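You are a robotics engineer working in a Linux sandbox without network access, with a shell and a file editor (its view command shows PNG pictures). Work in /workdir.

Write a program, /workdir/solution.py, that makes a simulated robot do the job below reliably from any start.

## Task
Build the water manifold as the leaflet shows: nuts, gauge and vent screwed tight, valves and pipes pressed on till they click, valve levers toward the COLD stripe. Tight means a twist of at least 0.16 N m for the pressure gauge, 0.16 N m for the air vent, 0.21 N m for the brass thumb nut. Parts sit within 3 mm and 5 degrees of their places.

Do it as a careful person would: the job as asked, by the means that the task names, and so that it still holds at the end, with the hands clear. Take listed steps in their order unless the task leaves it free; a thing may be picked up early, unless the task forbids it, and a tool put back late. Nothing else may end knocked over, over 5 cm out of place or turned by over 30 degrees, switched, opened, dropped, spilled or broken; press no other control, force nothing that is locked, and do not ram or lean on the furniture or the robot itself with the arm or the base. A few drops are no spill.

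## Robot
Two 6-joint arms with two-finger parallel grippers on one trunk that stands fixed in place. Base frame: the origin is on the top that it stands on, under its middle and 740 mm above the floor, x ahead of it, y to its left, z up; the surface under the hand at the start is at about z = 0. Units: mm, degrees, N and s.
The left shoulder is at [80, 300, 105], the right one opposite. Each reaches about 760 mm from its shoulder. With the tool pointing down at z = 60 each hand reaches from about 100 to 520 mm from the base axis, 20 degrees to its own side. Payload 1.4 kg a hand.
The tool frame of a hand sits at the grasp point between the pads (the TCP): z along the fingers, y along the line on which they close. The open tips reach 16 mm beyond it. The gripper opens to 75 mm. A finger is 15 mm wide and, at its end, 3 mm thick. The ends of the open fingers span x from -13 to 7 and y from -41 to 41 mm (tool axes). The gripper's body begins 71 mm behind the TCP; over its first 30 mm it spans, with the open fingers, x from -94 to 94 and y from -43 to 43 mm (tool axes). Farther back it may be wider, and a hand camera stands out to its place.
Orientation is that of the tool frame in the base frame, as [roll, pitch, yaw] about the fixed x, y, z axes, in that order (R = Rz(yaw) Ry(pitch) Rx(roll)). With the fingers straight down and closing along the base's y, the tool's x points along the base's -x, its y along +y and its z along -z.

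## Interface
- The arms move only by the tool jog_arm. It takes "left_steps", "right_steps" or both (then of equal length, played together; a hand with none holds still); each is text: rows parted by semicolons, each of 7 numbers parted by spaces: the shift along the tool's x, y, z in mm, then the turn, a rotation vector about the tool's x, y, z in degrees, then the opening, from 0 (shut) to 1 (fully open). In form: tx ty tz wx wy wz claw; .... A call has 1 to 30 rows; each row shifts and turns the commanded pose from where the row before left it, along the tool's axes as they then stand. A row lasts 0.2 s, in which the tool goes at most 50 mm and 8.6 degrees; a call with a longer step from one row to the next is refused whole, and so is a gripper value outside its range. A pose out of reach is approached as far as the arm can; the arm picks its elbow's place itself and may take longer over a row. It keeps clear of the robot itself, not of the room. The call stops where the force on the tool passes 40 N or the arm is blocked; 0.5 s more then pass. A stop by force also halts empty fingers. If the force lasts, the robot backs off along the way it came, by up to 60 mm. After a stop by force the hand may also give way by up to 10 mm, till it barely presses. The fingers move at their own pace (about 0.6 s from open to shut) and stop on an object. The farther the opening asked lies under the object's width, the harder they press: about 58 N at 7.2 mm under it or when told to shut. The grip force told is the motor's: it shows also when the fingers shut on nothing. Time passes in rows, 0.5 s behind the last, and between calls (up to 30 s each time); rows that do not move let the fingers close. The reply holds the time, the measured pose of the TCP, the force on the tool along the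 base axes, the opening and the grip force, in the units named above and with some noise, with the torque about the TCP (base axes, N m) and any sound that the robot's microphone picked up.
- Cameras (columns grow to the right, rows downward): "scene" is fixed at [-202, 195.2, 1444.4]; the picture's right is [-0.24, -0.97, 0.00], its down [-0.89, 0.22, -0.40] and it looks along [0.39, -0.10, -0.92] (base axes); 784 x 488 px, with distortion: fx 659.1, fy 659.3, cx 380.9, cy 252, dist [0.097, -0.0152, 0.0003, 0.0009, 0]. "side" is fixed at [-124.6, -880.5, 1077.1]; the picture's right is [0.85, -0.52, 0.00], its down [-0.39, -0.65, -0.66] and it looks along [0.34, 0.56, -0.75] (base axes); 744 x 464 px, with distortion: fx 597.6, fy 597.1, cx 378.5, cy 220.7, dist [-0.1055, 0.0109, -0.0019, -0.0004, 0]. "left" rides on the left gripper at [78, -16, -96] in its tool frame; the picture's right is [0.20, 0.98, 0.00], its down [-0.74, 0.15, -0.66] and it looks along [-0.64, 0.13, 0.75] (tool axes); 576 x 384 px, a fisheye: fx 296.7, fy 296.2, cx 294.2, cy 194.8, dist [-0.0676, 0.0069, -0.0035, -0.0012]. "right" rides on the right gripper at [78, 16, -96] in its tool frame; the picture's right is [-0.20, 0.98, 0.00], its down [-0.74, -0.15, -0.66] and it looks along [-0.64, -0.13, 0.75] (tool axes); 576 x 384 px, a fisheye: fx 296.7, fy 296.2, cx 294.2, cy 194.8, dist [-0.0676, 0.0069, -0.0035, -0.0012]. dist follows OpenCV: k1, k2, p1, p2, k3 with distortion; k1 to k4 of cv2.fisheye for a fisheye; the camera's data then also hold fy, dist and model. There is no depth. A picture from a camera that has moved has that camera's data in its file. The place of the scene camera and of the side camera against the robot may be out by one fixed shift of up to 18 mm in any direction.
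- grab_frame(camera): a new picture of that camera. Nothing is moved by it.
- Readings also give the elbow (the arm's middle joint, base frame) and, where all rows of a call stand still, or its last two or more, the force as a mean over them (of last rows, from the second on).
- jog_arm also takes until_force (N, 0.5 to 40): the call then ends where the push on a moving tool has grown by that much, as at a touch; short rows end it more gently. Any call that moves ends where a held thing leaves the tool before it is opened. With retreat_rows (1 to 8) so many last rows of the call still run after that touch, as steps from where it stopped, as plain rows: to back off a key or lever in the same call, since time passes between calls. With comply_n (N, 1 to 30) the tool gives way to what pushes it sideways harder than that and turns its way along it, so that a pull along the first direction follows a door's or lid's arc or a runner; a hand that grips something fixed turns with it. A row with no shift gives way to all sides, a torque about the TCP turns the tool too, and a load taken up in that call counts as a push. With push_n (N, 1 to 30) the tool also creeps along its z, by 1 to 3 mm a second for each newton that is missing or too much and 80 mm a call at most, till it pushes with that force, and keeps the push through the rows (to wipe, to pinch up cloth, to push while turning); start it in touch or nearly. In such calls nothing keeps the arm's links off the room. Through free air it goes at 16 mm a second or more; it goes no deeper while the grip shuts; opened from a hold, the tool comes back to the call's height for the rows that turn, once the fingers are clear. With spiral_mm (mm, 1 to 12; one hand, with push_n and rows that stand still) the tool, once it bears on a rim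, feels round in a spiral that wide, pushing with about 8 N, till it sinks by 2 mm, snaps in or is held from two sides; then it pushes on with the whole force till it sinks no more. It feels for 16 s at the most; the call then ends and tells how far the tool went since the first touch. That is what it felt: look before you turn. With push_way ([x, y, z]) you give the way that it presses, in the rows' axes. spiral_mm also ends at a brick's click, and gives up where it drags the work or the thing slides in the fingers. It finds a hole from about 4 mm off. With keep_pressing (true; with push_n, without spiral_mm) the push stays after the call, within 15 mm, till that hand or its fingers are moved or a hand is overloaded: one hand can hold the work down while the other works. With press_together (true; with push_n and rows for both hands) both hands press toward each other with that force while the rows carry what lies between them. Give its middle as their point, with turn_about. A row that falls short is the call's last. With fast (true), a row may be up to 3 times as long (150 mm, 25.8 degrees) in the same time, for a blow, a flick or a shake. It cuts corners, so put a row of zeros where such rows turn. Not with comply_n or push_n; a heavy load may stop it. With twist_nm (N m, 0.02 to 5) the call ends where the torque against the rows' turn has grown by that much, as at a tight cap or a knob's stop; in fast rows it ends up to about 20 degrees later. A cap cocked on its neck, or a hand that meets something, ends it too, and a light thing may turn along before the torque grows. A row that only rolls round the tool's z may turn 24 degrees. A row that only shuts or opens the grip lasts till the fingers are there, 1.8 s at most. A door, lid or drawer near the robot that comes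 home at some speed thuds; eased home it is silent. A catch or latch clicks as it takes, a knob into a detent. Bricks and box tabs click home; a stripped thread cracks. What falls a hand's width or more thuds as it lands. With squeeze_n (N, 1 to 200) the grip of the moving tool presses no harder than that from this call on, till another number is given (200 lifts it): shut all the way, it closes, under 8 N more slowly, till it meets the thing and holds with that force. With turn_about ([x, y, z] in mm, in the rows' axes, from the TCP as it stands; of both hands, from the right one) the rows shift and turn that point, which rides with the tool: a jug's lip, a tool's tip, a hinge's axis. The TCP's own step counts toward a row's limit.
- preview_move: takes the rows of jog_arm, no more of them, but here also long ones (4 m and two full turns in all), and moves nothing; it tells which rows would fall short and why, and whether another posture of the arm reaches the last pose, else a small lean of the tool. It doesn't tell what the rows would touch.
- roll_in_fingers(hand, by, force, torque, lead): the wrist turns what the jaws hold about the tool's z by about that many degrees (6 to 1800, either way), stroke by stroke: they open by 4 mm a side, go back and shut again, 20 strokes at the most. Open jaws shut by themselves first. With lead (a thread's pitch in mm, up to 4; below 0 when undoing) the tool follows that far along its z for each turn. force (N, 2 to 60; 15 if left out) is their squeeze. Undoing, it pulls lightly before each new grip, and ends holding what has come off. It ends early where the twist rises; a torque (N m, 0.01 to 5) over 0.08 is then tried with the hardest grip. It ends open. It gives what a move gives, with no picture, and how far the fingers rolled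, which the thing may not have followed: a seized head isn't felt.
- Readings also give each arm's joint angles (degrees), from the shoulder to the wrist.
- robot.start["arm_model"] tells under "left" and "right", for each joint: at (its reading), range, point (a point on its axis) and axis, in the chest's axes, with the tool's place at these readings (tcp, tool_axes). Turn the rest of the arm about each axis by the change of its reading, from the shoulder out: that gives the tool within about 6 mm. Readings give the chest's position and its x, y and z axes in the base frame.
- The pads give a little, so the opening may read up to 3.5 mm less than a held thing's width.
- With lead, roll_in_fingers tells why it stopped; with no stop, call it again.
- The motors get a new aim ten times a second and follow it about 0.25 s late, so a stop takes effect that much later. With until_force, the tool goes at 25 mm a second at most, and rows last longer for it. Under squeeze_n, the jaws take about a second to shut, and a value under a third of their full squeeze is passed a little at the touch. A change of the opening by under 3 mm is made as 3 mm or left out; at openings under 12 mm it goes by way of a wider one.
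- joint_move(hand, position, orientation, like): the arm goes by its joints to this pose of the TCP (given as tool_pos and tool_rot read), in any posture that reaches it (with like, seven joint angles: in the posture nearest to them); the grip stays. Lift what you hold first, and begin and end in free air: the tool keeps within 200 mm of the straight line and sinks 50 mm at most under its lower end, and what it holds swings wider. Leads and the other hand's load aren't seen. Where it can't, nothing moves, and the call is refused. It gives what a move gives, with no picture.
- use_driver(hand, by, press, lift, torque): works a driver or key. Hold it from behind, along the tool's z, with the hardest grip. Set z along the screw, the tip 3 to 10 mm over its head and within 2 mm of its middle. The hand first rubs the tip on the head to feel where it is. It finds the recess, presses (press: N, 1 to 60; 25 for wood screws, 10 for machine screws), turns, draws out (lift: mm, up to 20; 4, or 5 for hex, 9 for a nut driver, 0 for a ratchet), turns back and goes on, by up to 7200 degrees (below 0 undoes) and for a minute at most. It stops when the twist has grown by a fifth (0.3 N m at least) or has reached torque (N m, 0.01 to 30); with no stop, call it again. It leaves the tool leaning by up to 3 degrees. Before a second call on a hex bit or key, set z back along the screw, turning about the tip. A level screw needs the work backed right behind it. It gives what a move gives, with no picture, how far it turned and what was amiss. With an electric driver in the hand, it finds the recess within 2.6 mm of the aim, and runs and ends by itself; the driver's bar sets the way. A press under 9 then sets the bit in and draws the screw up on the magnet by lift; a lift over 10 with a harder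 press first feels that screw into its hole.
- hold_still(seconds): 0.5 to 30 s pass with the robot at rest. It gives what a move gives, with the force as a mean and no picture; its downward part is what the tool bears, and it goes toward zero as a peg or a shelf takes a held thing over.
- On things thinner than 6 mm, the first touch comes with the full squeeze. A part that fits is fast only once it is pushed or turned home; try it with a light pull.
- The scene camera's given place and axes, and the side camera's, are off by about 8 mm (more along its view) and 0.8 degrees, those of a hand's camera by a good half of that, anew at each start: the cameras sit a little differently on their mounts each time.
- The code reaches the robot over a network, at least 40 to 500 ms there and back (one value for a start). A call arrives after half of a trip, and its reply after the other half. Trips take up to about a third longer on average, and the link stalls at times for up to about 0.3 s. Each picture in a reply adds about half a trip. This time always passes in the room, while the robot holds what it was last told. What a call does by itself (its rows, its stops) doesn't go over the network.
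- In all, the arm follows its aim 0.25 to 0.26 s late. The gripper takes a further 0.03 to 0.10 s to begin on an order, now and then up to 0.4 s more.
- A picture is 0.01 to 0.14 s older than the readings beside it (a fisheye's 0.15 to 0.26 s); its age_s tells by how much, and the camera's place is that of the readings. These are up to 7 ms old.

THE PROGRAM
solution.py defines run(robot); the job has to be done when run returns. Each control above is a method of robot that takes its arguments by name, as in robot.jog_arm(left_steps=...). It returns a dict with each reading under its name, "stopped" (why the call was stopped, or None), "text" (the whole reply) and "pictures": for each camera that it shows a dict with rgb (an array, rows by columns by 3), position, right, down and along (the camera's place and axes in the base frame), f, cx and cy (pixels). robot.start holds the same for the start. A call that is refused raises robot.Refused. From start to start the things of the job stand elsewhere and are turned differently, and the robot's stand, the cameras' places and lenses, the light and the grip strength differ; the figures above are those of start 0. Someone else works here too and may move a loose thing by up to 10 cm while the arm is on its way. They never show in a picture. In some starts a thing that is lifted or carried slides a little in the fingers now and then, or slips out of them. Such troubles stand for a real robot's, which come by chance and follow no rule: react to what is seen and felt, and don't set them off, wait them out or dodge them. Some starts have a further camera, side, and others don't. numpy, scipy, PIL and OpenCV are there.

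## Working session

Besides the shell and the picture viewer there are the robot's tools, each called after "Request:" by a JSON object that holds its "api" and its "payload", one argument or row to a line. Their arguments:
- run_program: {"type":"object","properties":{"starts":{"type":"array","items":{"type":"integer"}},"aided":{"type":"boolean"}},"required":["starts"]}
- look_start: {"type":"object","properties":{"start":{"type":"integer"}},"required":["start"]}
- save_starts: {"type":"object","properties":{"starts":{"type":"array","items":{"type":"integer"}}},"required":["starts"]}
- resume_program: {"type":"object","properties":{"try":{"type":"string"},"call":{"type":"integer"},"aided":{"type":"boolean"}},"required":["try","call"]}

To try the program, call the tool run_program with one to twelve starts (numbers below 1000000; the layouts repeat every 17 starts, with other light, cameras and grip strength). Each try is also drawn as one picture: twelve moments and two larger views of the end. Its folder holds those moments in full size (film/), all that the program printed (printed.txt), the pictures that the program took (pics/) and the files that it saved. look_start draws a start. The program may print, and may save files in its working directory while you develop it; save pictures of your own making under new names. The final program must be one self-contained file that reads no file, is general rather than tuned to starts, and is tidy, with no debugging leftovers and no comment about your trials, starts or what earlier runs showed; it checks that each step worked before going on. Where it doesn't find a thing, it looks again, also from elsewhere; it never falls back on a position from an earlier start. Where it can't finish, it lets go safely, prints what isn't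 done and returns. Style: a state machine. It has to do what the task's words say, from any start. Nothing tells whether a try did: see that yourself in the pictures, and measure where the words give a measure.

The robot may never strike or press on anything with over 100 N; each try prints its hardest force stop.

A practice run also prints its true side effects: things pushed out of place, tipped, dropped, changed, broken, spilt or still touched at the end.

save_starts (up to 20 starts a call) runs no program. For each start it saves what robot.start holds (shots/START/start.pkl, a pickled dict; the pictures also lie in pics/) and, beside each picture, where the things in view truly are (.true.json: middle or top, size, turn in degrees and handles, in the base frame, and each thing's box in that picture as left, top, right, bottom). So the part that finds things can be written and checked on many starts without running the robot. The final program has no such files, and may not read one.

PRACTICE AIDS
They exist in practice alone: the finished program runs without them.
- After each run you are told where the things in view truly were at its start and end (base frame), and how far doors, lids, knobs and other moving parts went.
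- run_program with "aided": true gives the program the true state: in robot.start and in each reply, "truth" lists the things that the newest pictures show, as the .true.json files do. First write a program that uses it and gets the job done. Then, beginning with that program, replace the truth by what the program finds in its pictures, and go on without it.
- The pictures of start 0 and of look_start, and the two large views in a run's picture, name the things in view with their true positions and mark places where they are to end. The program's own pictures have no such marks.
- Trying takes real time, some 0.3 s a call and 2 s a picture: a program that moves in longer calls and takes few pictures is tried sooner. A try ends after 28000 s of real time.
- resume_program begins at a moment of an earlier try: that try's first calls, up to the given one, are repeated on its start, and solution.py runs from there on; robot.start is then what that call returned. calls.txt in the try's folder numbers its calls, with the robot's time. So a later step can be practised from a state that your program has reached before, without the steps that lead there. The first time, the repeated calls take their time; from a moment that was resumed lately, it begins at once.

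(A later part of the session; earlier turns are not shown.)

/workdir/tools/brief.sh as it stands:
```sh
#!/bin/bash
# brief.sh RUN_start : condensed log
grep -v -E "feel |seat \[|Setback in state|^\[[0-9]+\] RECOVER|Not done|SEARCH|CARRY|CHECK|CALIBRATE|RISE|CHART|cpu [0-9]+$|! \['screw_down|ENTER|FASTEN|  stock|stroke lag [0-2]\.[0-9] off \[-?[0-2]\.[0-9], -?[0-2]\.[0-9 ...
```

```bash
cd /workdir && tools/brief.sh 015_start80 | awk 'NR>20' | grep -v -E "peck|laid|placed|truth (clamp|red b|blue b)"; echo ------70; tools/brief.sh 015_start70 | awk '/8:red|9:red|10:red/{f=1} f'| grep -v -E "laid|placed"
```

```text
cv2.error: OpenCV(4.12.0) /io/opencv/modules/core/src/kmeans.cpp:243: error: (-2:Unspecified error) in function 'double cv::kmeans
> There can't be more clusters than elements (expected: 'N >= K'),where
> 'N' is 3
> must be greater than or equal to
> 'K' is 5


> There can't be more clusters than elements (expected: 'N >= K'),where
> 'N' is 3
> must be greater than or equal to
> 'K' is 5

[78] plate [328,31,-87] errors [-0,0,-0,2,-0,4,0,0,1,0,-0,-1,-0,0,-0,3,0,-0,-0,0,1,-0,-0,-1]
[215] INSPECT 0:red bar ([381,254,27],0.53)
[220] PICK 0:red bar ([381,253,27],0.71)
[220] route left grip 3 tilt 0 finish 1 onward 1
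[231] #37 took q0.71 [381,253,27] width 25.8 F [-0,-0,-5]
[265] INSPECT 1:blue bar ([395,307,27],0.67)
[269] PICK 1:blue bar ([395,307,27],0.7)
[269] route left grip 3 tilt 0 finish 0 onward 0
[280] #42 took q0.70 [394,307,27] width 25.8 F [0,0,-6]
[296] PICK 2:clamp ([212,418,5],0.59)
[296] route left grip 4 tilt 0 finish 0 onward 0
[309] #46 took q0.66 [211,417,6] width 21.0 F [0,0,-0]
[336] PICK 3:clamp ([532,448,18],0.62)
[336] route left grip 6 tilt 22 finish 3 onward 3
[347] #50 took q0.88 [531,449,19] width 21.1 F [-1,0,-2]
[378] PICK 5:nut ([431,405,6],0.88)
[378] route left grip 8 tilt 20 finish 20 onward 20
[389] #54 took q0.88 [430,405,6] width 25.0 F [-0,0,-2]
[422] ## Setback the nut does not go onto its seat 
[433] stroke lag -0.1 off [-1,-1,-0] w 25.0 turned 0 M 0.0 {} 
[433] screwed on 135.0 [-0,-1,6]
[437] truth brass thumb nut [128,0,68] -147 0 [61,75] 
[437] strokes right tilt 0 span 205.0
[510] stroke lag -157.1 off [3,-2,-3] w 25.3 turned 1156 M -0.04 {0.21} TW4
[549] stroke lag -153.9 off [0,-1,-2] w 26.7 turned 1620 M 0.12 {0.21} TW2
[571] stroke lag 25.5 off [0,-1,-2] w 26.9 turned 1676 M -0.06 {0.21} TW27
[579] stroke lag 38.1 off [0,0,-1] w 26.9 turned 1855 M -0.02 {0.294} TW11
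[582] stroke lag 57.6 off [-0,0,-1] w 25.3 turned 1873 M 0.23 {0.294} TW2
[585] truth brass thumb nut [128,1,62] -91 0 [55,69] 
[585] PICK 7:gauge ([492,-91,17],0.67)
[585] route right grip 12 tilt 0 finish 0 onward 0
[588] INSPECT 7:gauge ([492,-91,17],0.67)
[591] ## Setback the gauge is not made out 
[591] INSPECT 7:gauge ([492,-91,17],0.67)
[593] ## Setback the gauge is not made out 
[593] INSPECT 7:gauge ([600,-165,18],0.39)
[601] ## Setback the gauge is not made out 
[601] PICK 6:vent ([519,-201,15],0.87)
[601] route right grip 48 tilt 1 finish 999 onward 45
[608] PICK 6:vent ([520,-201,14],0.87)
[608] route right grip 49 tilt 15 finish 999 onward 46
[618] #67 took q0.87 [520,-201,14] width 28.8 F [-5,-0,-1]
[618] stop at [248,-520,15]
[631] PICK 6:vent ([218,-518,15],0.45)
[631] route right grip 3 tilt 45 finish 47 onward 21
[644] #70 took q0.72 [217,-512,16] width 28.8 F [0,0,-2]
[644] stop at [170,-530,0]
[661] PICK 6:vent ([169,-527,27],0.45)
[661] route right grip 12 tilt 0 finish 1 onward 1
[674] #73 took q0.74 [167,-527,27] width 29.0 F [-0,-0,-2]
[696] screwed on 205.0 [-1,-0,5]
[700] truth air vent [84,38,80] 41 0 [52,107] 
[700] strokes right tilt 0 span 205.0
[771] stroke lag 158.5 off [0,-0,-2] w 29.0 turned 1024 M -0.18 {0.16} TW9
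[775] stroke lag 53.6 off [-0,1,-4] w 28.5 turned 1071 M -0.2 {0.223} TW5
[778] stroke lag 55.2 off [-0,1,-3] w 28.6 turned 1073 M -0.21 {0.223} TW4
[782] STRIP TEST
[782] strokes right tilt 0 span 205.0
[789] stroke lag 55.9 off [-0,0,-0] w 28.6 turned 1620 M -0.09 {0.12} TW4
[792] stroke lag 54.9 off [-0,0,-2] w 28.8 turned 1620 M -0.15 {0.3} TW4
[796] stroke lag 53.0 off [-0,0,-3] w 29.0 turned 1621 M 0.1 {0.4} TW5
[800] stroke lag 55.3 off [-0,1,-3] w 29.0 turned 1624 M -0.03 {0.55} TW4
[808] stroke lag 6.5 off [-0,3,-3] w 28.2 turned 1625 M 0.88 {} 
[817] stroke lag 6.5 off [-1,3,-4] w 28.2 turned 1674 M 0.86 {} 
[826] stroke lag 6.2 off [-1,4,-4] w 28.2 turned 1724 M 0.79 {} 
[835] stroke lag 6.1 off [-2,4,-6] w 28.2 turned 1774 M 0.68 {} 
[839] truth air vent [84,38,76] -114 0 [48,103] 
[839] INSPECT 7:gauge ([600,-165,18],0.39)
[844] ## Setback the gauge is not made out 
[844] INSPECT 7:gauge ([591,-135,20],0.16)
[853] ## Setback the gauge is not made out 
[853] INSPECT 7:gauge ([591,-135,20],0.16)
[855] INSPECT 7:gauge ([490,-92,17],0.58)
[867] PICK 7:gauge ([490,-91,17],0.58)
[867] route right grip 12 tilt 0 finish 0 onward 0
[888] #84 took q0.58 [490,-91,17] width 39.2 F [-1,-0,-1]
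[912] screwed on 205.0 [-0,-1,6]
[915] truth pressure gauge [84,-37,70] 172 0 [52,87] 
[915] strokes right tilt 0 span 205.0
[987] stroke lag 156.1 off [1,-1,-1] w 39.0 turned 1021 M -0.24 {0.16} TW9
[991] stroke lag 52.9 off [2,0,-1] w 38.7 turned 1070 M -0.08 {0.223} TW5
[995] stroke lag 51.4 off [2,-0,-0] w 38.9 turned 1073 M -0.08 {0.223} TW5
[999] STRIP TEST
[999] strokes right tilt 0 span 205.0
[1005] stroke lag 55.0 off [0,0,-3] w 39.0 turned 1620 M -0.21 {0.12} TW4
[1009] stroke lag 55.2 off [-0,0,-1] w 39.0 turned 1621 M 0.04 {0.3} TW4
[1012] stroke lag 55.6 off [-0,0,-1] w 39.0 turned 1622 M 0.07 {0.4} TW4
[1016] stroke lag 55.6 off [0,0,-2] w 39.0 turned 1622 M 0.01 {0.55} TW4
[1024] stroke lag 7.5 off [-1,3,-2] w 38.1 turned 1623 M 1.18 {} 
[1033] stroke lag 5.0 off [-6,23,-3] w 0.0 turned 1671 M -0.02 {} stopped in row 27 (right hand): the held thing left the tool
[1036] ## Setback the gauge is not between the fingers 
[1036] FINISH 7:gauge 
[1041] END cpu 73 MB 206 pics 89
------70
[290] PICK 8:red valve ([306,-303,11],0.67)
[290] route right grip 177 tilt 15 finish 999 onward 46
[307] #42 took q0.78 [304,-304,12] width 37.2 F [1,-0,-1]
[307] stop at [174,-486,12]
[325] PICK 8:red valve ([151,-503,11],0.45)
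[325] route right grip 162 tilt 30 finish 96 onward 24
[339] #45 took q0.83 [149,-503,12] width 37.2 F [0,-0,-2]
[339] stop at [180,110,0]
[357] PICK 8:red valve ([175,114,28],0.45)
[357] route left grip 4 tilt 10 finish 1 onward 1
[373] #48 took q0.75 [176,119,29] width 24.2 F [-0,-1,-3]
[381] peck [-1,0,11] tilt 8 F [2,-0,6]
[383] exert 22 tool [359,134,95] F [0,1,23]
[385] ! ['press','bear_down','exert'] heard: snap
[385] exert 29 tool [358,135,88] F [0,0,26]
[386] exert 0 tool [359,133,95] F [-2,1,0]
[386] pressed True [-0,-0,0]
[390] truth red shutoff valve [-84,32,76] 1 0 [48,104] 
[390] PICK 9:red valve ([129,40,11],0.78)
[390] route right grip 135 tilt 50 finish 58 onward 23
[408] #52 took q0.78 [128,37,11] width 37.2 F [1,0,-1]
[408] stop at [170,-130,0]
[422] ## Setback the right arm would meet the robot 
[423] stop at [190,-70,0]
[435] PICK 9:red valve ([189,-63,28],0.45)
[435] route left grip 4 tilt 10 finish 1 onward 1
[452] #57 took q0.82 [190,-62,28] width 24.2 F [-0,0,-2]
[463] peck [-2,-0,10] tilt 9 F [-1,3,3]
[466] ! ['press','bear_down','exert'] heard: snap
[466] exert 22 tool [360,79,95] F [0,0,21]
[467] exert 0 tool [361,78,97] F [-2,1,1]
[467] pressed True [0,0,0]
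[471] truth red shutoff valve [-29,32,76] 0 1 [48,105] 
[471] PICK 10:red valve ([452,71,11],0.63)
[471] route left grip 129 tilt 0 finish 999 onward 46
[483] #61 took q0.81 [452,72,12] width 37.2 F [-2,3,-2]
[483] ## Setback there is no place to put the red valve 
[485] ## Setback there is no place to put the red valve 
[488] ## Setback there is no place to put the red valve 
[490] ## Setback there is no place to put the red valve 
[493] ## Setback there is no place to put the red valve 
[496] ## Setback there is no place to put the red valve 
[498] ## Setback there is no place to put the red valve 
[501] ## Setback there is no place to put the red valve 
[504] ## Setback there is no place to put the red valve 
[506] ## Setback there is no place to put the red valve 
[509] ## Setback there is no place to put the red valve 
[512] ## Setback there is no place to put the red valve 
[514] ## Setback there is no place to put the red valve 
[517] ## Setback there is no place to put the red valve 
[520] ## Setback there is no place to put the red valve 
[522] ## Setback there is no place to put the red valve 
[525] ## Setback there is no place to put the red valve 
[525] FINISH 10:red valve 
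[525] Setback while clearing up: there is no place to put the red valve
[536] END cpu 80 MB 205 pics 78
```

```bash
cd /workdir && B() { echo "------$1"; tools/brief.sh 015_start$1 | awk '/PICK (8|9|10):red/{f=1} f'| grep -v -E "laid|placed|exert|peck|pressed True"; }; B 71; B 75; B 82
```

```text
------71
[274] PICK 8:red valve ([566,-783,11],0.54)
[274] route right grip 210 [-6,11,12] tilt 48 finish 999 onward 53
[283] anchor False
[283] ## Setback the right arm did not get there: it fell short 
[283] INSPECT 8:red valve ([566,-783,11],0.54)
[288] PICK 8:red valve ([565,-778,12],0.82)
[288] route right grip 208 [-13,0,24] tilt 49 finish 999 onward 52
[307] ## Setback the fingers did not get hold of the red valve 
[307] PICK 8:red valve ([420,-819,11],0.59)
[307] route right grip 189 tilt 44 finish 999 onward 48
[323] ## Setback the fingers did not get hold of the red valve 
[328] PICK 9:red valve ([565,-791,11],0.53)
[328] INSPECT 9:red valve ([565,-791,11],0.53)
[332] PICK 9:red valve ([565,-790,12],0.64)
[332] route right grip 222 [6,-11,12] tilt 48 finish 999 onward 59
[347] ## Setback the fingers did not get hold of the red valve 
[347] INSPECT 9:red valve ([420,-818,12],0.63)
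[354] PICK 9:red valve ([418,-815,13],0.77)
[354] route right grip 189 tilt 44 finish 999 onward 48
[373] ## Setback the fingers did not get hold of the red valve 
[373] INSPECT 9:red valve ([564,-790,11],0.69)
[379] PICK 9:red valve ([564,-790,12],0.8)
[379] ## Setback there is no way to grip the red valve 
[379] INSPECT 10:red valve ([564,-790,12],0.8)
[390] PICK 10:red valve ([565,-790,12],0.8)
[390] ## Setback there is no way to grip the red valve 
[390] INSPECT 10:red valve ([565,-790,12],0.8)
[393] PICK 10:red valve ([565,-790,12],0.8)
[393] route right grip 222 [0,0,24] tilt 50 finish 999 onward 58
[400] PICK 10:red valve ([575,-803,11],0.66)
[400] ## Setback there is no way to grip the red valve 
[400] INSPECT 10:red valve ([575,-803,11],0.66)
[407] PICK 10:red valve ([568,-790,11],0.73)
[407] route right grip 210 [6,-11,12] tilt 50 finish 999 onward 53
[415] PICK 10:red valve ([570,-796,18],0.77)
[415] route right grip 7 [6,11,0] tilt 61 finish 34 onward 20
[423] PICK 10:red valve ([561,-789,13],0.59)
[423] route right grip 208 [-6,-11,0] tilt 51 finish 999 onward 52
[431] PICK 10:red valve ([564,-790,13],0.69)
[431] ## Setback the red valve gets no nearer to its seat 
[431] INSPECT 8:red valve ([564,-790,13],0.69)
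[436] PICK 8:red valve ([565,-791,12],0.7)
[436] route right grip 222 [0,0,24] tilt 50 finish 999 onward 59
[444] PICK 8:red valve ([571,-795,17],0.78)
[444] route right grip 7 [-6,11,12] tilt 63 finish 34 onward 20
[452] PICK 8:red valve ([561,-790,14],0.65)
[452] route right grip 210 [0,0,12] tilt 52 finish 999 onward 53
[460] PICK 8:red valve ([567,-793,11],0.57)
[460] route right grip 202 [-6,-11,24] tilt 52 finish 999 onward 52
[472] ## Setback the fingers did not get hold of the red valve 
[472] INSPECT 8:red valve ([419,-821,13],0.55)
[479] PICK 8:red valve ([418,-819,14],0.69)
[479] route right grip 189 tilt 42 finish 999 onward 48
[495] #62 took q0.77 [416,-819,13] width 55.6 F [-1,1,-2]
[495] stop at [348,-70,12]
[511] PICK 8:red valve ([321,-75,11],0.45)
[511] route right grip 135 tilt 50 finish 999 onward 21
[526] #65 took q0.66 [321,-73,12] width 37.2 F [0,-0,-3]
[526] stop at [120,-580,0]
[544] PICK 8:red valve ([125,-574,28],0.45)
[544] ## Setback the red valve gets no nearer to its seat 
[548] PICK 8:red valve ([564,-788,11],0.6)
[548] route right grip 208 [-6,-11,0] tilt 52 finish 999 onward 52
[558] PICK 8:red valve ([568,-796,11],0.6)
[558] INSPECT 8:red valve ([568,-796,11],0.6)
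[560] PICK 8:red valve ([566,-791,14],0.64)
[560] route right grip 210 [6,-11,12] tilt 51 finish 999 onward 53
[567] PICK 8:red valve ([568,-792,16],0.67)
[567] route right grip 220 [-6,-11,0] tilt 55 finish 999 onward 59
[578] #73 took q0.82 [570,-793,17] width 55.5 F [-9,6,-2]
[578] ## Setback there is no place to put the red valve 
[580] ## Setback there is no place to put the red valve 
[583] ## Setback there is no place to put the red valve 
[586] ## Setback there is no place to put the red valve 
[588] ## Setback there is no place to put the red valve 
[592] ## Setback there is no place to put the red valve 
[592] FINISH 8:red valve 
[592] Setback while clearing up: there is no place to put the red valve
[603] END cpu 89 MB 205 pics 79
------75
[266] PICK 8:red valve ([655,-556,10],0.65)
[266] route right grip 204 tilt 51 finish 999 onward 54
[289] #33 took q0.80 [655,-555,12] width 55.4 F [-0,0,-2]
[289] ## Setback there is no place to put the red valve 
[291] ## Setback there is no place to put the red valve 
[294] ## Setback there is no place to put the red valve 
[297] ## Setback there is no place to put the red valve 
[301] ## Setback there is no place to put the red valve 
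[304] ## Setback there is no place to put the red valve 
[308] ## Setback there is no place to put the red valve 
[311] ## Setback there is no place to put the red valve 
[314] ## Setback there is no place to put the red valve 
[318] ## Setback there is no place to put the red valve 
[321] ## Setback there is no place to put the red valve 
[325] ## Setback there is no place to put the red valve 
[328] ## Setback there is no place to put the red valve 
[332] ## Setback there is no place to put the red valve 
[335] ## Setback there is no place to put the red valve 
[338] ## Setback there is no place to put the red valve 
[342] ## Setback there is no place to put the red valve 
[342] FINISH 8:red valve 
[342] Setback while clearing up: there is no place to put the red valve
[354] END cpu 73 MB 205 pics 50
------82
[308] PICK 10:red valve ([626,-493,10],0.58)
[308] route right grip 189 tilt 44 finish 999 onward 51
[326] #44 took q0.75 [625,-498,12] width 56.0 F [-4,3,-1]
[326] stop at [300,-568,12]
[337] PICK 10:red valve ([295,-540,11],0.45)
[337] route right grip 129 tilt 0 finish 999 onward 46
[349] #47 took q0.76 [297,-539,13] width 37.1 F [-0,0,-2]
[349] stop at [274,-396,12]
[363] PICK 10:red valve ([251,-414,11],0.45)
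[363] route right grip 161 tilt 35 finish 999 onward 25
[381] #50 took q0.80 [251,-413,13] width 37.1 F [-0,0,-3]
[381] stop at [270,-470,0]
[397] PICK 10:red valve ([271,-464,28],0.45)
[397] route right grip 4 tilt 10 finish 3 onward 3
[409] #53 took q0.72 [272,-464,29] width 24.1 F [-0,0,-2]
[433] truth red shutoff valve [27,32,76] 1 1 [48,105] 
[433] PICK 9:red valve ([207,-314,11],0.83)
[433] route right grip 162 tilt 30 finish 999 onward 25
[449] #57 took q0.83 [207,-314,13] width 37.1 F [-1,0,-2]
[449] stop at [270,-470,0]
[462] PICK 9:red valve ([271,-464,28],0.45)
[462] route right grip 4 tilt 10 finish 2 onward 2
[475] #60 took q0.75 [272,-464,29] width 24.1 F [-0,0,-3]
[492] truth red shutoff valve [-28,32,76] 1 0 [48,104] 
[492] PICK 8:red valve ([227,-625,12],0.68)
[492] route right grip 134 tilt 45 finish 999 onward 23
[507] #64 took q0.71 [225,-624,13] width 37.4 F [-0,-0,-3]
[507] stop at [230,-390,0]
[520] PICK 8:red valve ([227,-382,28],0.45)
[520] route right grip 4 tilt 10 finish 1 onward 1
[532] #67 took q0.80 [228,-383,29] width 24.1 F [0,0,-2]
[549] truth red shutoff valve [-84,32,76] 0 1 [48,104] 
[549] PICK 13:blue valve ([134,-362,12],0.67)
[549] route right grip 168 [-6,11,0] tilt 13 finish 999 onward 46
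[557] ## Setback the right arm would meet the robot 
[557] INSPECT 13:blue valve ([134,-362,12],0.67)
[565] ## Setback the blue valve is not made out 
[572] INSPECT 13:blue valve ([134,-362,12],0.67)
[578] PICK 13:blue valve ([133,-361,11],0.67)
[578] route right grip 184 [13,0,12] tilt 19 finish 999 onward 47
[595] #74 took q0.67 [132,-361,12] width 59.4 F [-0,0,-2]
[595] stop at [250,-478,12]
[605] PICK 13:blue valve ([243,-450,11],0.45)
[605] route right grip 134 tilt 45 finish 999 onward 23
[620] #77 took q0.41 [243,-448,12] width 37.4 F [-1,-1,-2]
[620] stop at [240,-360,0]
[633] PICK 13:blue valve ([238,-351,28],0.45)
[633] route right grip 4 tilt 10 finish 2 onward 2
[644] #80 took q0.71 [238,-352,29] width 24.1 F [-0,-0,-2]
[662] truth blue shutoff valve [27,-44,76] 1 1 [48,104] 
[662] PICK 12:blue valve ([196,-201,11],0.84)
[662] route right grip 194 tilt 0 finish 999 onward 45
[676] #84 took q0.84 [197,-202,12] width 55.7 F [-0,0,-2]
[676] stop at [274,-416,12]
[688] PICK 12:blue valve ([251,-433,11],0.45)
[688] route right grip 161 tilt 35 finish 999 onward 23
[700] #87 took q0.79 [251,-434,14] width 37.1 F [-1,0,-2]
[700] stop at [160,-590,0]
[716] PICK 12:blue valve ([163,-585,28],0.45)
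[716] route right grip 3 tilt 0 finish 1 onward 1
[722] INSPECT 12:blue valve ([163,-585,28],0.45)
[725] PICK 12:blue valve ([70,-487,12],0.77)
[725] route right grip 161 tilt 35 finish 999 onward 23
[743] #92 took q0.77 [71,-486,14] width 37.4 F [-0,-0,-2]
[743] stop at [300,-520,0]
[755] PICK 12:blue valve ([301,-514,28],0.45)
[755] route right grip 3 tilt 0 finish 1 onward 1
[761] INSPECT 12:blue valve ([301,-514,28],0.45)
[764] ## Setback the blue valve is not made out 
[764] INSPECT 12:blue valve ([301,-514,28],0.45)
[782] INSPECT 12:blue valve ([681,150,7],0.57)
[791] INSPECT 12:blue valve ([270,406,5],0.61)
[796] INSPECT 12:blue valve ([478,389,17],0.8)
[799] INSPECT 12:blue valve ([448,373,14],0.15)
[802] ## Setback the nut is not made out 
[802] INSPECT 12:blue valve ([448,373,14],0.15)
[805] ## Setback the nut is not made out 
[805] INSPECT 11:blue valve ([150,-603,7],0.61)
[820] INSPECT 11:blue valve ([470,-599,14],0.76)
[823] PICK 11:blue valve ([303,-517,28],0.71)
[823] route right grip 17 tilt 0 finish 1 onward 1
[837] #110 took q0.71 [303,-515,28] width 23.5 F [-0,-0,-2]
[860] truth blue shutoff valve [-83,-44,76] 2 0 [48,104] 
[860] INSPECT 12:blue valve ([540,3,20],0.41)
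[882] INSPECT 12:blue valve ([508,-457,17],0.74)
[891] ## Setback the gauge is not made out 
[891] INSPECT 12:blue valve ([508,-457,17],0.74)
[901] INSPECT 12:blue valve ([165,-591,7],0.61)
[904] ## Setback the nut is not made out 
[904] INSPECT 12:blue valve ([165,-591,7],0.61)
[913] PICK 12:blue valve ([164,-587,29],0.56)
[913] route right grip 3 tilt 0 finish 1 onward 1
[921] INSPECT 12:blue valve ([164,-587,29],0.56)
[923] ## Setback the blue valve is not made out 
[923] INSPECT 12:blue valve ([164,-587,29],0.56)
[932] PICK 12:blue valve ([165,-587,29],0.57)
[932] route right grip 17 tilt 0 finish 2 onward 2
[942] #127 took q0.57 [164,-586,29] width 23.5 F [0,1,-2]
[966] FINISH 12:blue valve 
[970] END cpu 90 MB 204 pics 129
```

```bash
cd /workdir && B() { echo "------$1"; tools/brief.sh 015_start$1 | awk '/PICK (8|9|10):red/{f=1} f'| grep -v -E "laid|placed|exert|peck|pressed True|finish [0-9] onward|took q|stop at"; }; B 72; B 78; B 84
```

```text
------72
[315] PICK 8:red valve ([509,46,11],0.63)
[315] route left grip 178 tilt 30 finish 999 onward 48
[340] PICK 8:red valve ([193,-56,11],0.45)
[340] route right grip 135 tilt 50 finish 999 onward 23
[365] ## Setback the right arm would meet the robot 
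[378] PICK 8:red valve ([181,-92,28],0.45)
[395] FORCED YAW 7
[412] truth red shutoff valve [-83,31,76] 7 0 [48,104] 
[412] ALIGN 8:red valve 
[426] truth red shutoff valve [-84,31,76] 2 0 [48,104] 
[426] ALIGN 8:red valve 
[440] truth red shutoff valve [-84,31,76] 1 0 [48,104] 
[440] PICK 9:red valve ([516,148,10],0.68)
[440] route left grip 162 tilt 30 finish 999 onward 25
[473] PICK 9:red valve ([365,463,28],0.45)
[486] FORCED YAW -5
[506] truth red shutoff valve [-29,31,76] -5 0 [48,104] 
[506] ALIGN 9:red valve 
[520] truth red shutoff valve [-28,31,76] -4 0 [48,104] 
[520] ALIGN 9:red valve 
[534] truth red shutoff valve [-28,31,76] -2 0 [48,104] 
[534] PICK 10:red valve ([104,33,11],0.78)
[534] route left grip 162 tilt 30 finish 999 onward 25
[562] PICK 10:red valve ([211,5,28],0.45)
[593] truth red shutoff valve [27,31,76] 0 0 [48,104] 
[593] PICK 11:blue valve ([170,-278,11],0.7)
[593] route right grip 162 tilt 30 finish 999 onward 24
[628] PICK 11:blue valve ([165,163,28],0.45)
[660] truth blue shutoff valve [-82,-43,76] 1 0 [48,104] 
[660] PICK 12:blue valve ([141,-200,13],0.8)
[660] route left grip 134 tilt 45 finish 999 onward 23
[693] PICK 12:blue valve ([233,336,28],0.45)
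[725] truth blue shutoff valve [-26,-43,76] 0 0 [48,104] 
[725] PICK 13:blue valve ([223,-147,11],0.76)
[725] route right grip 162 tilt 30 finish 96 onward 24
[757] PICK 13:blue valve ([195,143,28],0.45)
[792] truth blue shutoff valve [29,-43,76] 2 1 [48,104] 
[792] PICK 14:red pipe ([438,-255,46],0.56)
[792] route right grip 10 tilt 40 finish 11 onward 11
[829] pressed False [1,-0,1]
[834] truth red pipe tail [250,104,48] -1 0 [8,88] 
[855] thumbed True
[856] truth red pipe tail [250,104,48] -1 0 [8,88] 
[856] PICK 15:red pipe ([438,-200,47],0.82)
[885] PICK 15:red pipe ([89,89,40],0.45)
[923] truth red pipe tail [250,103,48] -1 0 [8,88] 
[923] PICK 16:red pipe ([438,-145,47],0.82)
[949] pressed False [0,0,1]
[954] truth red pipe tail [26,37,124] 32 0 [84,164] 
[970] thumbed True
[970] FINISH 16:red pipe 
[974] END cpu 80 MB 205 pics 117
------78
[326] PICK 10:red valve ([536,-182,10],0.59)
[326] route right grip 168 tilt 15 finish 999 onward 47
[361] PICK 10:red valve ([212,-403,11],0.45)
[361] route right grip 162 tilt 30 finish 999 onward 25
[397] PICK 10:red valve ([163,110,28],0.45)
[414] FORCED YAW 7
[437] truth red shutoff valve [28,30,76] 7 0 [48,104] 
[437] ALIGN 10:red valve 
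[455] truth red shutoff valve [28,31,76] 3 0 [48,104] 
[455] PICK 9:red valve ([477,195,10],0.56)
[455] route left grip 164 tilt 0 finish 999 onward 45
[482] PICK 9:red valve ([152,486,11],0.45)
[482] route left grip 161 tilt 35 finish 86 onward 24
[512] PICK 9:red valve ([86,560,28],0.45)
[525] FORCED YAW -5
[549] truth red shutoff valve [-28,31,76] -7 0 [48,104] 
[549] ALIGN 9:red valve 
[562] truth red shutoff valve [-28,31,76] -4 0 [48,104] 
[562] ALIGN 9:red valve 
[577] truth red shutoff valve [-28,31,76] -3 0 [48,104] 
[577] PICK 8:red valve ([295,-82,12],0.81)
[577] route left grip 134 tilt 45 finish 999 onward 22
[606] PICK 8:red valve ([173,83,28],0.45)
[639] truth red shutoff valve [-84,32,76] 0 1 [48,105] 
[639] FORCED FLIP
[639] PICK 13:blue valve ([54,-147,11],0.74)
[639] route left grip 59 tilt 50 finish 999 onward 24
[670] PICK 13:blue valve ([427,289,28],0.45)
[697] ## Setback the blue valve is upside down 
[711] PICK 13:blue valve ([144,153,28],0.45)
[711] route right grip 167 tilt 60 finish 999 onward 50
[721] INSPECT 13:blue valve ([144,153,28],0.45)
[762] PICK 13:blue valve ([213,-253,11],0.56)
[762] route right grip 161 tilt 35 finish 999 onward 26
[798] PICK 13:blue valve ([133,41,28],0.45)
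[838] truth blue shutoff valve [27,-43,76] 0 0 [48,104] 
[838] PICK 12:blue valve ([296,-318,15],0.78)
[838] route right grip 162 tilt 28 finish 999 onward 25
[872] PICK 12:blue valve ([183,-58,28],0.45)
[910] truth blue shutoff valve [-28,-43,76] 1 0 [48,104] 
[926] INSPECT 11:blue valve ([478,368,11],0.87)
[930] INSPECT 11:blue valve ([558,-102,18],0.58)
[939] INSPECT 11:blue valve ([238,739,11],0.66)
[948] INSPECT 11:blue valve ([698,707,20],0.2)
[957] ## Setback the gauge is not made out 
[957] INSPECT 11:blue valve ([698,707,20],0.2)
[959] ## Setback the gauge is not made out 
[959] INSPECT 11:blue valve ([133,153,7],0.48)
[966] ## Setback the nut is not made out 
[966] FINISH 11:blue valve 
[971] END cpu 78 MB 203 pics 118
------84
[254] PICK 8:red valve ([167,-404,11],0.51)
[254] route right grip 185 tilt 0 finish 999 onward 46
[289] PICK 8:red valve ([148,-546,11],0.45)
[289] route right grip 161 tilt 35 finish 86 onward 24
[322] PICK 8:red valve ([164,89,28],0.45)
[340] FORCED YAW 7
[362] truth red shutoff valve [-82,30,76] 6 1 [48,104] 
[362] ALIGN 8:red valve 
[380] truth red shutoff valve [-82,30,76] 3 1 [48,104] 
[380] PICK 9:red valve ([266,-409,12],0.71)
[380] route right grip 161 tilt 35 finish 86 onward 24
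[418] PICK 9:red valve ([165,169,28],0.45)
[439] FORCED YAW -5
[461] truth red shutoff valve [-27,31,76] -5 0 [48,104] 
[461] ALIGN 9:red valve 
[480] truth red shutoff valve [-27,31,76] -4 0 [48,104] 
[480] ALIGN 9:red valve 
[499] truth red shutoff valve [-27,31,76] -2 1 [48,104] 
[499] PICK 10:red valve ([448,-28,11],0.59)
[499] route left grip 134 tilt 45 finish 999 onward 24
[535] PICK 10:red valve ([104,555,28],0.45)
[573] truth red shutoff valve [28,31,76] -1 0 [48,104] 
[573] FORCED FLIP
[573] PICK 11:blue valve ([308,-249,11],0.6)
[573] route right grip 49 tilt 35 finish 999 onward 24
[611] PICK 11:blue valve ([176,90,28],0.45)
[656] ## Setback the blue valve is upside down 
[673] PICK 11:blue valve ([272,275,28],0.45)
[673] route left grip 179 tilt 45 finish 999 onward 48
[711] PICK 11:blue valve ([212,-207,11],0.45)
[711] route right grip 161 tilt 35 finish 999 onward 23
[751] PICK 11:blue valve ([165,90,28],0.45)
[771] ! ['go_above','go','follow'] stopped in row 6 (left hand): the held thing left the tool
[771] ## Setback the left arm did not get there: stopped in row 6 (left hand): the held thing left the tool 
[779] PICK 11:blue valve ([504,-165,11],0.51)
[779] route right grip 177 tilt 15 finish 999 onward 46
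[804] ! ['go_above','go','follow'] stopped in row 4 (right hand): the held thing left the tool
[804] ## Setback the right arm did not get there: stopped in row 4 (right hand): the held thing left the tool 
[813] PICK 12:blue valve ([499,-156,11],0.53)
[813] route right grip 177 tilt 15 finish 999 onward 45
[844] PICK 12:blue valve ([163,-170,11],0.45)
[844] route right grip 162 tilt 30 finish 999 onward 24
[874] PICK 12:blue valve ([277,285,28],0.45)
[906] ## Setback the left hand does not come to rest over the seat 
[927] truth blue shutoff valve [-27,-44,76] -1 1 [48,104] 
[927] PICK 13:blue valve ([179,48,10],0.53)
[927] route left grip 129 tilt 0 finish 999 onward 45
[974] FINISH 13:blue valve 
[980] END cpu 74 MB 204 pics 99
```

```bash
cd /workdir && grep -h "heard" runs/015_*/say.txt | grep -v snap | cut -c1-150; cat src/07_recognition.py; sed -n 1,240p src/04_parts.py | grep -n -i -E "gauge|valve" | head -40
```

```text
[668]    ! ['_run_module_as_main', '_run_code', 'recover'] heard: thud | stops so far: 1


# ------------------------------------------------------------------------------- recognition

def square(size):
    return np.ones((size, size), np.uint8)


def shoulder_range(places):
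    return np.minimum(*(norm(places[..., :2] - shoulder(side)[:2]) for side in SIDE.values()))


def in_workspace(places):
    return (places[..., 0] > 20) & (shoulder_range(places) < 740) & (shoulder_range(places) > 80)


class Evidence:
    """For each colour, how much each pixel of a view speaks for or against a part being there."""

    def __init__(self, view):
        chances = view.chances.copy()
        chances[..., BRASS] = cv2.morphologyEx(view.chances[..., BRASS], cv2.MORPH_CLOSE, square(5))
        chances[..., RED:COPPER] = cv2.dilate(chances[..., RED:COPPER], square(3))
        chances = chances / np.float32(255)
        self.view, self.wood = view, chances[..., WOOD]
        self.votes = 1.4 * chances - 0.4 - 0.6 * self.wood[..., None] * (1 - chances)
        self.votes[..., GREY] += 0.5 * self.wood + 0.3 * chances[..., BLACK]
        shade = sigmoid((view.tone[2] - 0.7 - np.log(view.rgb[..., 1] + np.float32(4))) / 0.1)
        self.votes[..., BLACK] = np.maximum(self.votes[..., BLACK], 1.2 * shade * self.wood - 1)
        self.open = view.inside(np.moveaxis(np.indices(self.wood.shape)[::-1], 0, -1), 1)
        self.hide(~self.open | view.mask(view.cover, 4))
        self.uncovered, self.raw_votes = self.open.copy(), self.votes.copy()

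    def hide(self, mask):
        self.open &= ~mask
        self.votes[mask] = 0

    def show(self, mask):
        """Counts pixels again whose known bodies are in fact covered by a part."""
        mask = mask & self.uncovered
        self.open |= mask
        self.votes[mask] = self.raw_votes[mask]

    def explain(self, bodies):
        """Sets aside the colours of known bodies, but not those of what may lie on them."""
        mask = self.view.mask(bodies, 2)
        self.open &= ~mask
        self.votes[mask] = self.votes[mask].clip(0)
        for colour in range(GREY, COPPER + 1):
            own = [([solid for solid in solids if solid.colour == colour], T) for solids, T in bodies]
            self.votes[self.view.mask(own, 3), colour] = 0

    def seeds(self, colour, reach):
        """Pixel places spread over the patches of one colour that lie on the table within reach."""
        patch = (self.votes[..., colour] > 0.2).astype(np.uint8)
        if colour in (BLACK, GREY):
            patch = cv2.morphologyEx(cv2.morphologyEx(patch, cv2.MORPH_CLOSE, square(3)), cv2.MORPH_OPEN, square(3))
        _, labels, stats, centres = cv2.connectedComponentsWithStats(patch)
        sizes = norm(self.view.on_level(centres, 15.0) - self.view.eye) / self.view.focal[0]
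        found = []
        for k in np.flatnonzero(stats[1:, 4] * sizes[1:] ** 2 > (80 if colour in NAMES else 150)) + 1:
            pixels = np.argwhere(labels == k)[:, ::-1].astype(np.float32)
            count = int(len(pixels) * sizes[k] ** 2 / 900)
            found.append(centres[k])
            if 1 < count < 9:
                cv2.setRNGSeed(0)
                found += list(cv2.kmeans(pixels, count, None, (3, 8, 1.0), 1, cv2.KMEANS_PP_CENTERS)[2])
        found = np.array(found, float).reshape(-1, 2)
        places = self.view.on_level(found, 15.0)
        return found[(self.view.rays(found)[:, 2] < -0.3) & in_workspace(places)
                     & (norm(places - self.view.eye) < reach)]

    def weigh(self, kind, poses, offsets=np.zeros((1, 2)), most=220):
        """For each pose and each shift in the picture: the area that speaks for it, shows, and faces us."""
        step = slice(None, None, max(1, len(kind.skin.points) // most))
        skin, view = kind.skin, self.view
        points = apply(poses, skin.points[step])
        facing = (skin.normals[step] @ np.swapaxes(poses[:, :3, :3], 1, 2) * unit(view.eye - points)).sum(-1)
        weights = np.maximum(facing, 0) * skin.areas[step] * step.step
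        if kind.radius < 50:
            ways = (apply(inv(poses), [view.eye])[:, 0] - kind.middle) @ Skin.WAYS.T
            weights *= np.array([skin.exposed(int(way))[step] for way in ways.argmax(1)])
        uv = (view.project(points)[:, None] + offsets[:, None] + 0.5).astype(np.int32)
        rows, columns = np.clip(uv[..., 1], 0, len(self.open) - 1), np.clip(uv[..., 0], 0, self.open.shape[1] - 1)
        votes = (self.votes[rows, columns, skin.colours[step]] * weights[:, None]).sum(-1)
        return votes, (self.open[rows, columns] * weights[:, None]).sum(-1), weights.sum(-1)

    def guess(self, kind, seed, mark, rest):
        """The best pose of one rest that puts a mark near a seed, its votes, and their share of its area."""
        upright = abs(rest[2, 2]) > 0.99
        yaws = np.arange(0, 1 if kind.round and upright else 180 if kind is CLAMP else 360, kind.yaw_step)
        poses = turn("z", yaws) @ rest
        marks = apply(poses, [mark])[:, 0]
        place = self.view.on_level(seed, marks[0, 2])
        poses[:, :3, 3] += place - marks
        stride = 5.0 * self.view.focal[0] / norm(place - self.view.eye)
        for steps in ((-1, 0, 1), (-1.8, -1.2, -0.6, 0, 0.6, 1.2, 1.8)):
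            offsets = grid(steps, steps) * stride
            votes, shown, whole = self.weigh(kind, poses, offsets)
            poses, (i, j) = poses[np.argsort(-votes.max(1))[:3]], np.unravel_index(votes.argmax(), votes.shape)
        moved = self.view.on_level(seed + offsets[j], place[2]) - place
        return shift(*moved) @ poses[0], votes[i, j], votes[i, j] / max(shown[i, j], 0.6 * whole[i])

    def on_wood(self, kind, T):
        """Whether a thing is ringed by the table, which the pictures on the leaflet are not."""
        around = self.view.project(ring(kind.radius + 12, 0, 36, apply(T, kind.middle)))
        known = self.view.inside(around) & (sample(self.open.astype(np.uint8), around[None])[0] > 0)
        return known.sum() < 10 or sample(self.wood, around[None])[0, known].mean() > 0.3


class Sighting:
    """A part's fitted pose in a view, and how well the colours there bear it out."""

    def __init__(self, evidence, kind, found):
        self.kind, self.fit, self.pose = kind, found, found.pose
        self.centre = apply(found.pose, kind.middle)
        self.support, shown, whole = (float(x.flat[0]) for x in evidence.weigh(kind, found.pose[None], most=600))
        self.visible, self.share = shown / whole, self.support / max(shown, 0.5 * whole)
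        nearness = min(1.0, (240 / norm(self.centre - evidence.view.eye)) ** 0.7)
        self.refuted = self.visible > 0.6 and self.share < 0.15 - 1.2 * (1 - nearness)
        self.quality = found.score * np.clip(self.share / 0.55, 0, 1) * min(1.0, 0.3 + self.visible) * nearness

    @property
    def worth(self):
        return self.support * self.fit.score ** 2

    @property
    def clear(self):
        return self.share > 0.38 and self.fit.score > 0.45

    @property
    def sure(self):
        return self.share > 0.42 and self.fit.score > 0.6


def examine(evidence, kind, T, others=(), reaches=(10, 6, 3, 2)):
    """Fits a loose part's outline from a rough pose."""
    height, lean = (5.0, 8.0) if kind in (CLAMP, VENT, GAUGE) else (2.5, 3.0)
    prior = belief(T, (25, 25, height), (lean, lean, 15))
    return Sighting(evidence, kind, fit(evidence.view, kind.solids, T, prior, others, reaches))


def fit_plate(view, solids, T):
    """Fits the plate, with what is on it, from a pose that may be a few centimetres off."""
    poses, offsets = T @ turn("z", np.arange(-8, 9, 2.0)), grid(*[np.arange(-48, 49, 4.0)] * 2)
    votes = Evidence(view).weigh(PLATE, poses, offsets, 300)[0]
    i, j = np.unravel_index(votes.argmax(), votes.shape)
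    T = shift(*(view.on_level(view.project(T[:3, 3]) + offsets[j], T[2, 3]) - T[:3, 3])) @ poses[i]
    return fit(view, solids, T, belief(T, 30, 6), reaches=(25, 14, 8, 5, 3, 2, 2))


def recognise(evidence, kinds, others=(), reach=2500.0, reaches=(8, 5, 3, 2)):
    """All parts of these kinds that a view shows, the clearest first. They are hidden in the evidence."""
    tried, sightings = [], []
    for colour in sorted({colour for kind in kinds for colour, _ in kind.marks}):
        for seed in evidence.seeds(colour, reach):
            guesses = [(kind, *evidence.guess(kind, seed, mark, rest)) for kind in kinds
                       for c, mark in kind.marks if c == colour for rest in kind.rests]
            for kind, T, _, _ in sorted((g for g in guesses if g[3] > 0.25), key=lambda g: -g[2])[:3]:
                if not any(kind is other and max(gap(T, pose)) < 6 for other, pose in tried):
                    tried.append((kind, T))
                    sightings.append(examine(evidence, kind, T, others, reaches))
    found = []
    for sighting in sorted(sightings, key=lambda s: -s.worth):
        sighting = Sighting(evidence, sighting.kind, sighting.fit)
        if sighting.clear and evidence.on_wood(sighting.kind, sighting.pose):
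            found.append(sighting)
            evidence.hide(evidence.view.mask([(sighting.kind.solids, sighting.pose)], 2))
    return found


def spot_plate(views):
    """The plate's rough pose from the view that shows it best, or None."""
    found = [sighting for view in views for sighting in recognise(Evidence(view), [PLATE])]
    return levelled(max(found, key=lambda sighting: sighting.worth).pose) if found else None
175:def gauge_kind():
182:    return Kind("gauge", solids, rests, [(GREY, (0, 0, 35)), (BRASS, (0, 0, 7)), (BLACK, (0, 0, 24))], holds, 24,
197:def valve_kind(colour):
198:    """A valve's lever lies toward its -y, where the camera is to see it. It comes lying with its x up."""
214:    return Kind(f"{NAMES[colour]} valve", solids, rests, [(BRASS, (0, 0, 28))], holds, 1, True,
238:PLATE, CLAMP, NUT, GAUGE, VENT = plate_kind(), clamp_kind(), nut_kind(), gauge_kind(), vent_kind()
239:BARS, VALVES, PIPES = ({colour: make(colour) for colour in NAMES} for make in (bar_kind, valve_kind, pipe_kind))
240:SMALL_KINDS = [CLAMP, NUT, GAUGE, VENT, *VALVES.values()]
```

```bash
cd /workdir && cat tools/lg.py; sed -n 305,331p src/08_bench.py
```

```text
from tr import *
import os
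KINDS={k.name:k for k in [PLATE,CLAMP,NUT,GAUGE,VENT,*BARS.values(),*VALVES.values(),*PIPES.values()]}
def folder(n): return f'/workdir/off/{n}' if isinstance(n,int) else glob.glob(f'/workdir/runs/{n}')[0]
def each(n,f='log'):
    with open(folder(n)+f'/{f}.pkl','rb') as fh:
        while True:
            try: yield pickle.load(fh)
            except EOFError: return
def entry(n,k): return next(e for e in each(n) if e['n']==k)
def at(n,t): return [e for e in each(n) if e['t']<=t+.5][-1]
class Rb: pass
def crew_of(e,layout=0,walls=None):
    r=Rb(); r.start=start(layout%17); C=Fitter(r); B=C.bench; B.plate,B.rack=e['plate'],e['rack']; C.floor=48.
    B.loose=[Part(KINDS[k],T,q,h) for k,T,q,h in e['loose']]
    for s,x in zip(B.steps,e['steps']): s.placed,s.fast,s.turned=x
    if e.get('chart') is not None: B.chart.seen,B.chart.wood,B.chart.ridges,B.chart.stood_on=[np.asarray(x,float) for x in e['chart'][:3]]+[e['chart'][3]>0]
    for h in C.hands:
        h.q=PARKED
        if e.get('errors') is not None: h.arm=Arm(h.side,e['errors'][12*(h.side<0):][:12])
        if h.name==e['hand']: h.q,h.slack,h.mount,h.tone,C.busy=e['q'],e['slack'],e['mount'],e['tone'],h; h.reply=dict(h.reply); h.reply[h.name+'_grip_width']=e['width']
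    return C
def shown(e,s=1.5,crop=None,extra=(),only=None):
    v=vw(e); C=crew_of(e); last={}
    for name,T,sc,cnt in e['bodies']:
        if sc>.3 and (only is None or name in only): last[name,tuple((T[:2,3]/25).round())]=(KINDS[name].solids if name in KINDS else C.bench.assembly(),T)
    return over(v,list(last.values())+list(extra),s,crop)
def topmap(C,marks=()):
    H=C.bench.heights(); im=cv2.applyColorMap(np.clip(H*2.5,0,255).astype(np.uint8),cv2.COLORMAP_TURBO)[...,::-1].copy(); im[H<1]=np.where(np.kron(C.bench.chart.bare(),np.ones((4,4)))[H<1,None],200,120)
    for p in [shoulder(1),shoulder(-1),*marks]: r,c=cells(np.asarray(p)[:2]); cv2.circle(im,(int(c),int(r)),4,(255,0,255),2)
    return im[::-1,::-1]
        kind, view, sighting = rack_kind(holes), evidence.view, None
        others = self.built() + [part.body for part in self.loose if not part.hole]
        if self.rack is not None:
            sighting = Sighting(evidence, kind, Fit(self.rack, None))
            if sighting.visible > 0.4 and norm(self.rack[:3, 3] - view.eye) < reach + 80:
                prior = belief(self.rack, (15, 15, 2), (0.5, 0.5, 2))
                sighting = Sighting(evidence, kind, fit(view, kind.solids, self.rack, prior, others, (10, 6, 3, 2)))
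            elif racked[0].quality > 0:
                evidence.hide(view.mask([part.body for part in racked], 4))
                return []
        if sighting is None or sighting.fit.count == 0 or sighting.share < 0.2:
            if sighting is not None and sighting.fit.count and sighting.refuted and racked[0].quality > 0:
                self.chart.wonder(self.rack[:3, 3], 110)
                for part in racked:
                    part.quality = 0.0
            sighting = next((found for found in recognise(evidence, [kind], others, reach + 80)
                             if found.visible > 0.9), None)
        if sighting is None or not sighting.clear:
            return []
        if self.rack is None:
            racked = [Part(PIPES[hole[0]], sighting.pose, hole=hole) for hole in holes]
            self.loose += racked
        self.rack = shift(z=sighting.pose[2, 3]) @ levelled(sighting.pose)
        for part in racked:
            part.move(self.rack @ shift(*part.hole[1:], 8), max(sighting.quality, SURE))
        evidence.hide(view.mask([part.body for part in racked], 3))
        return racked
```

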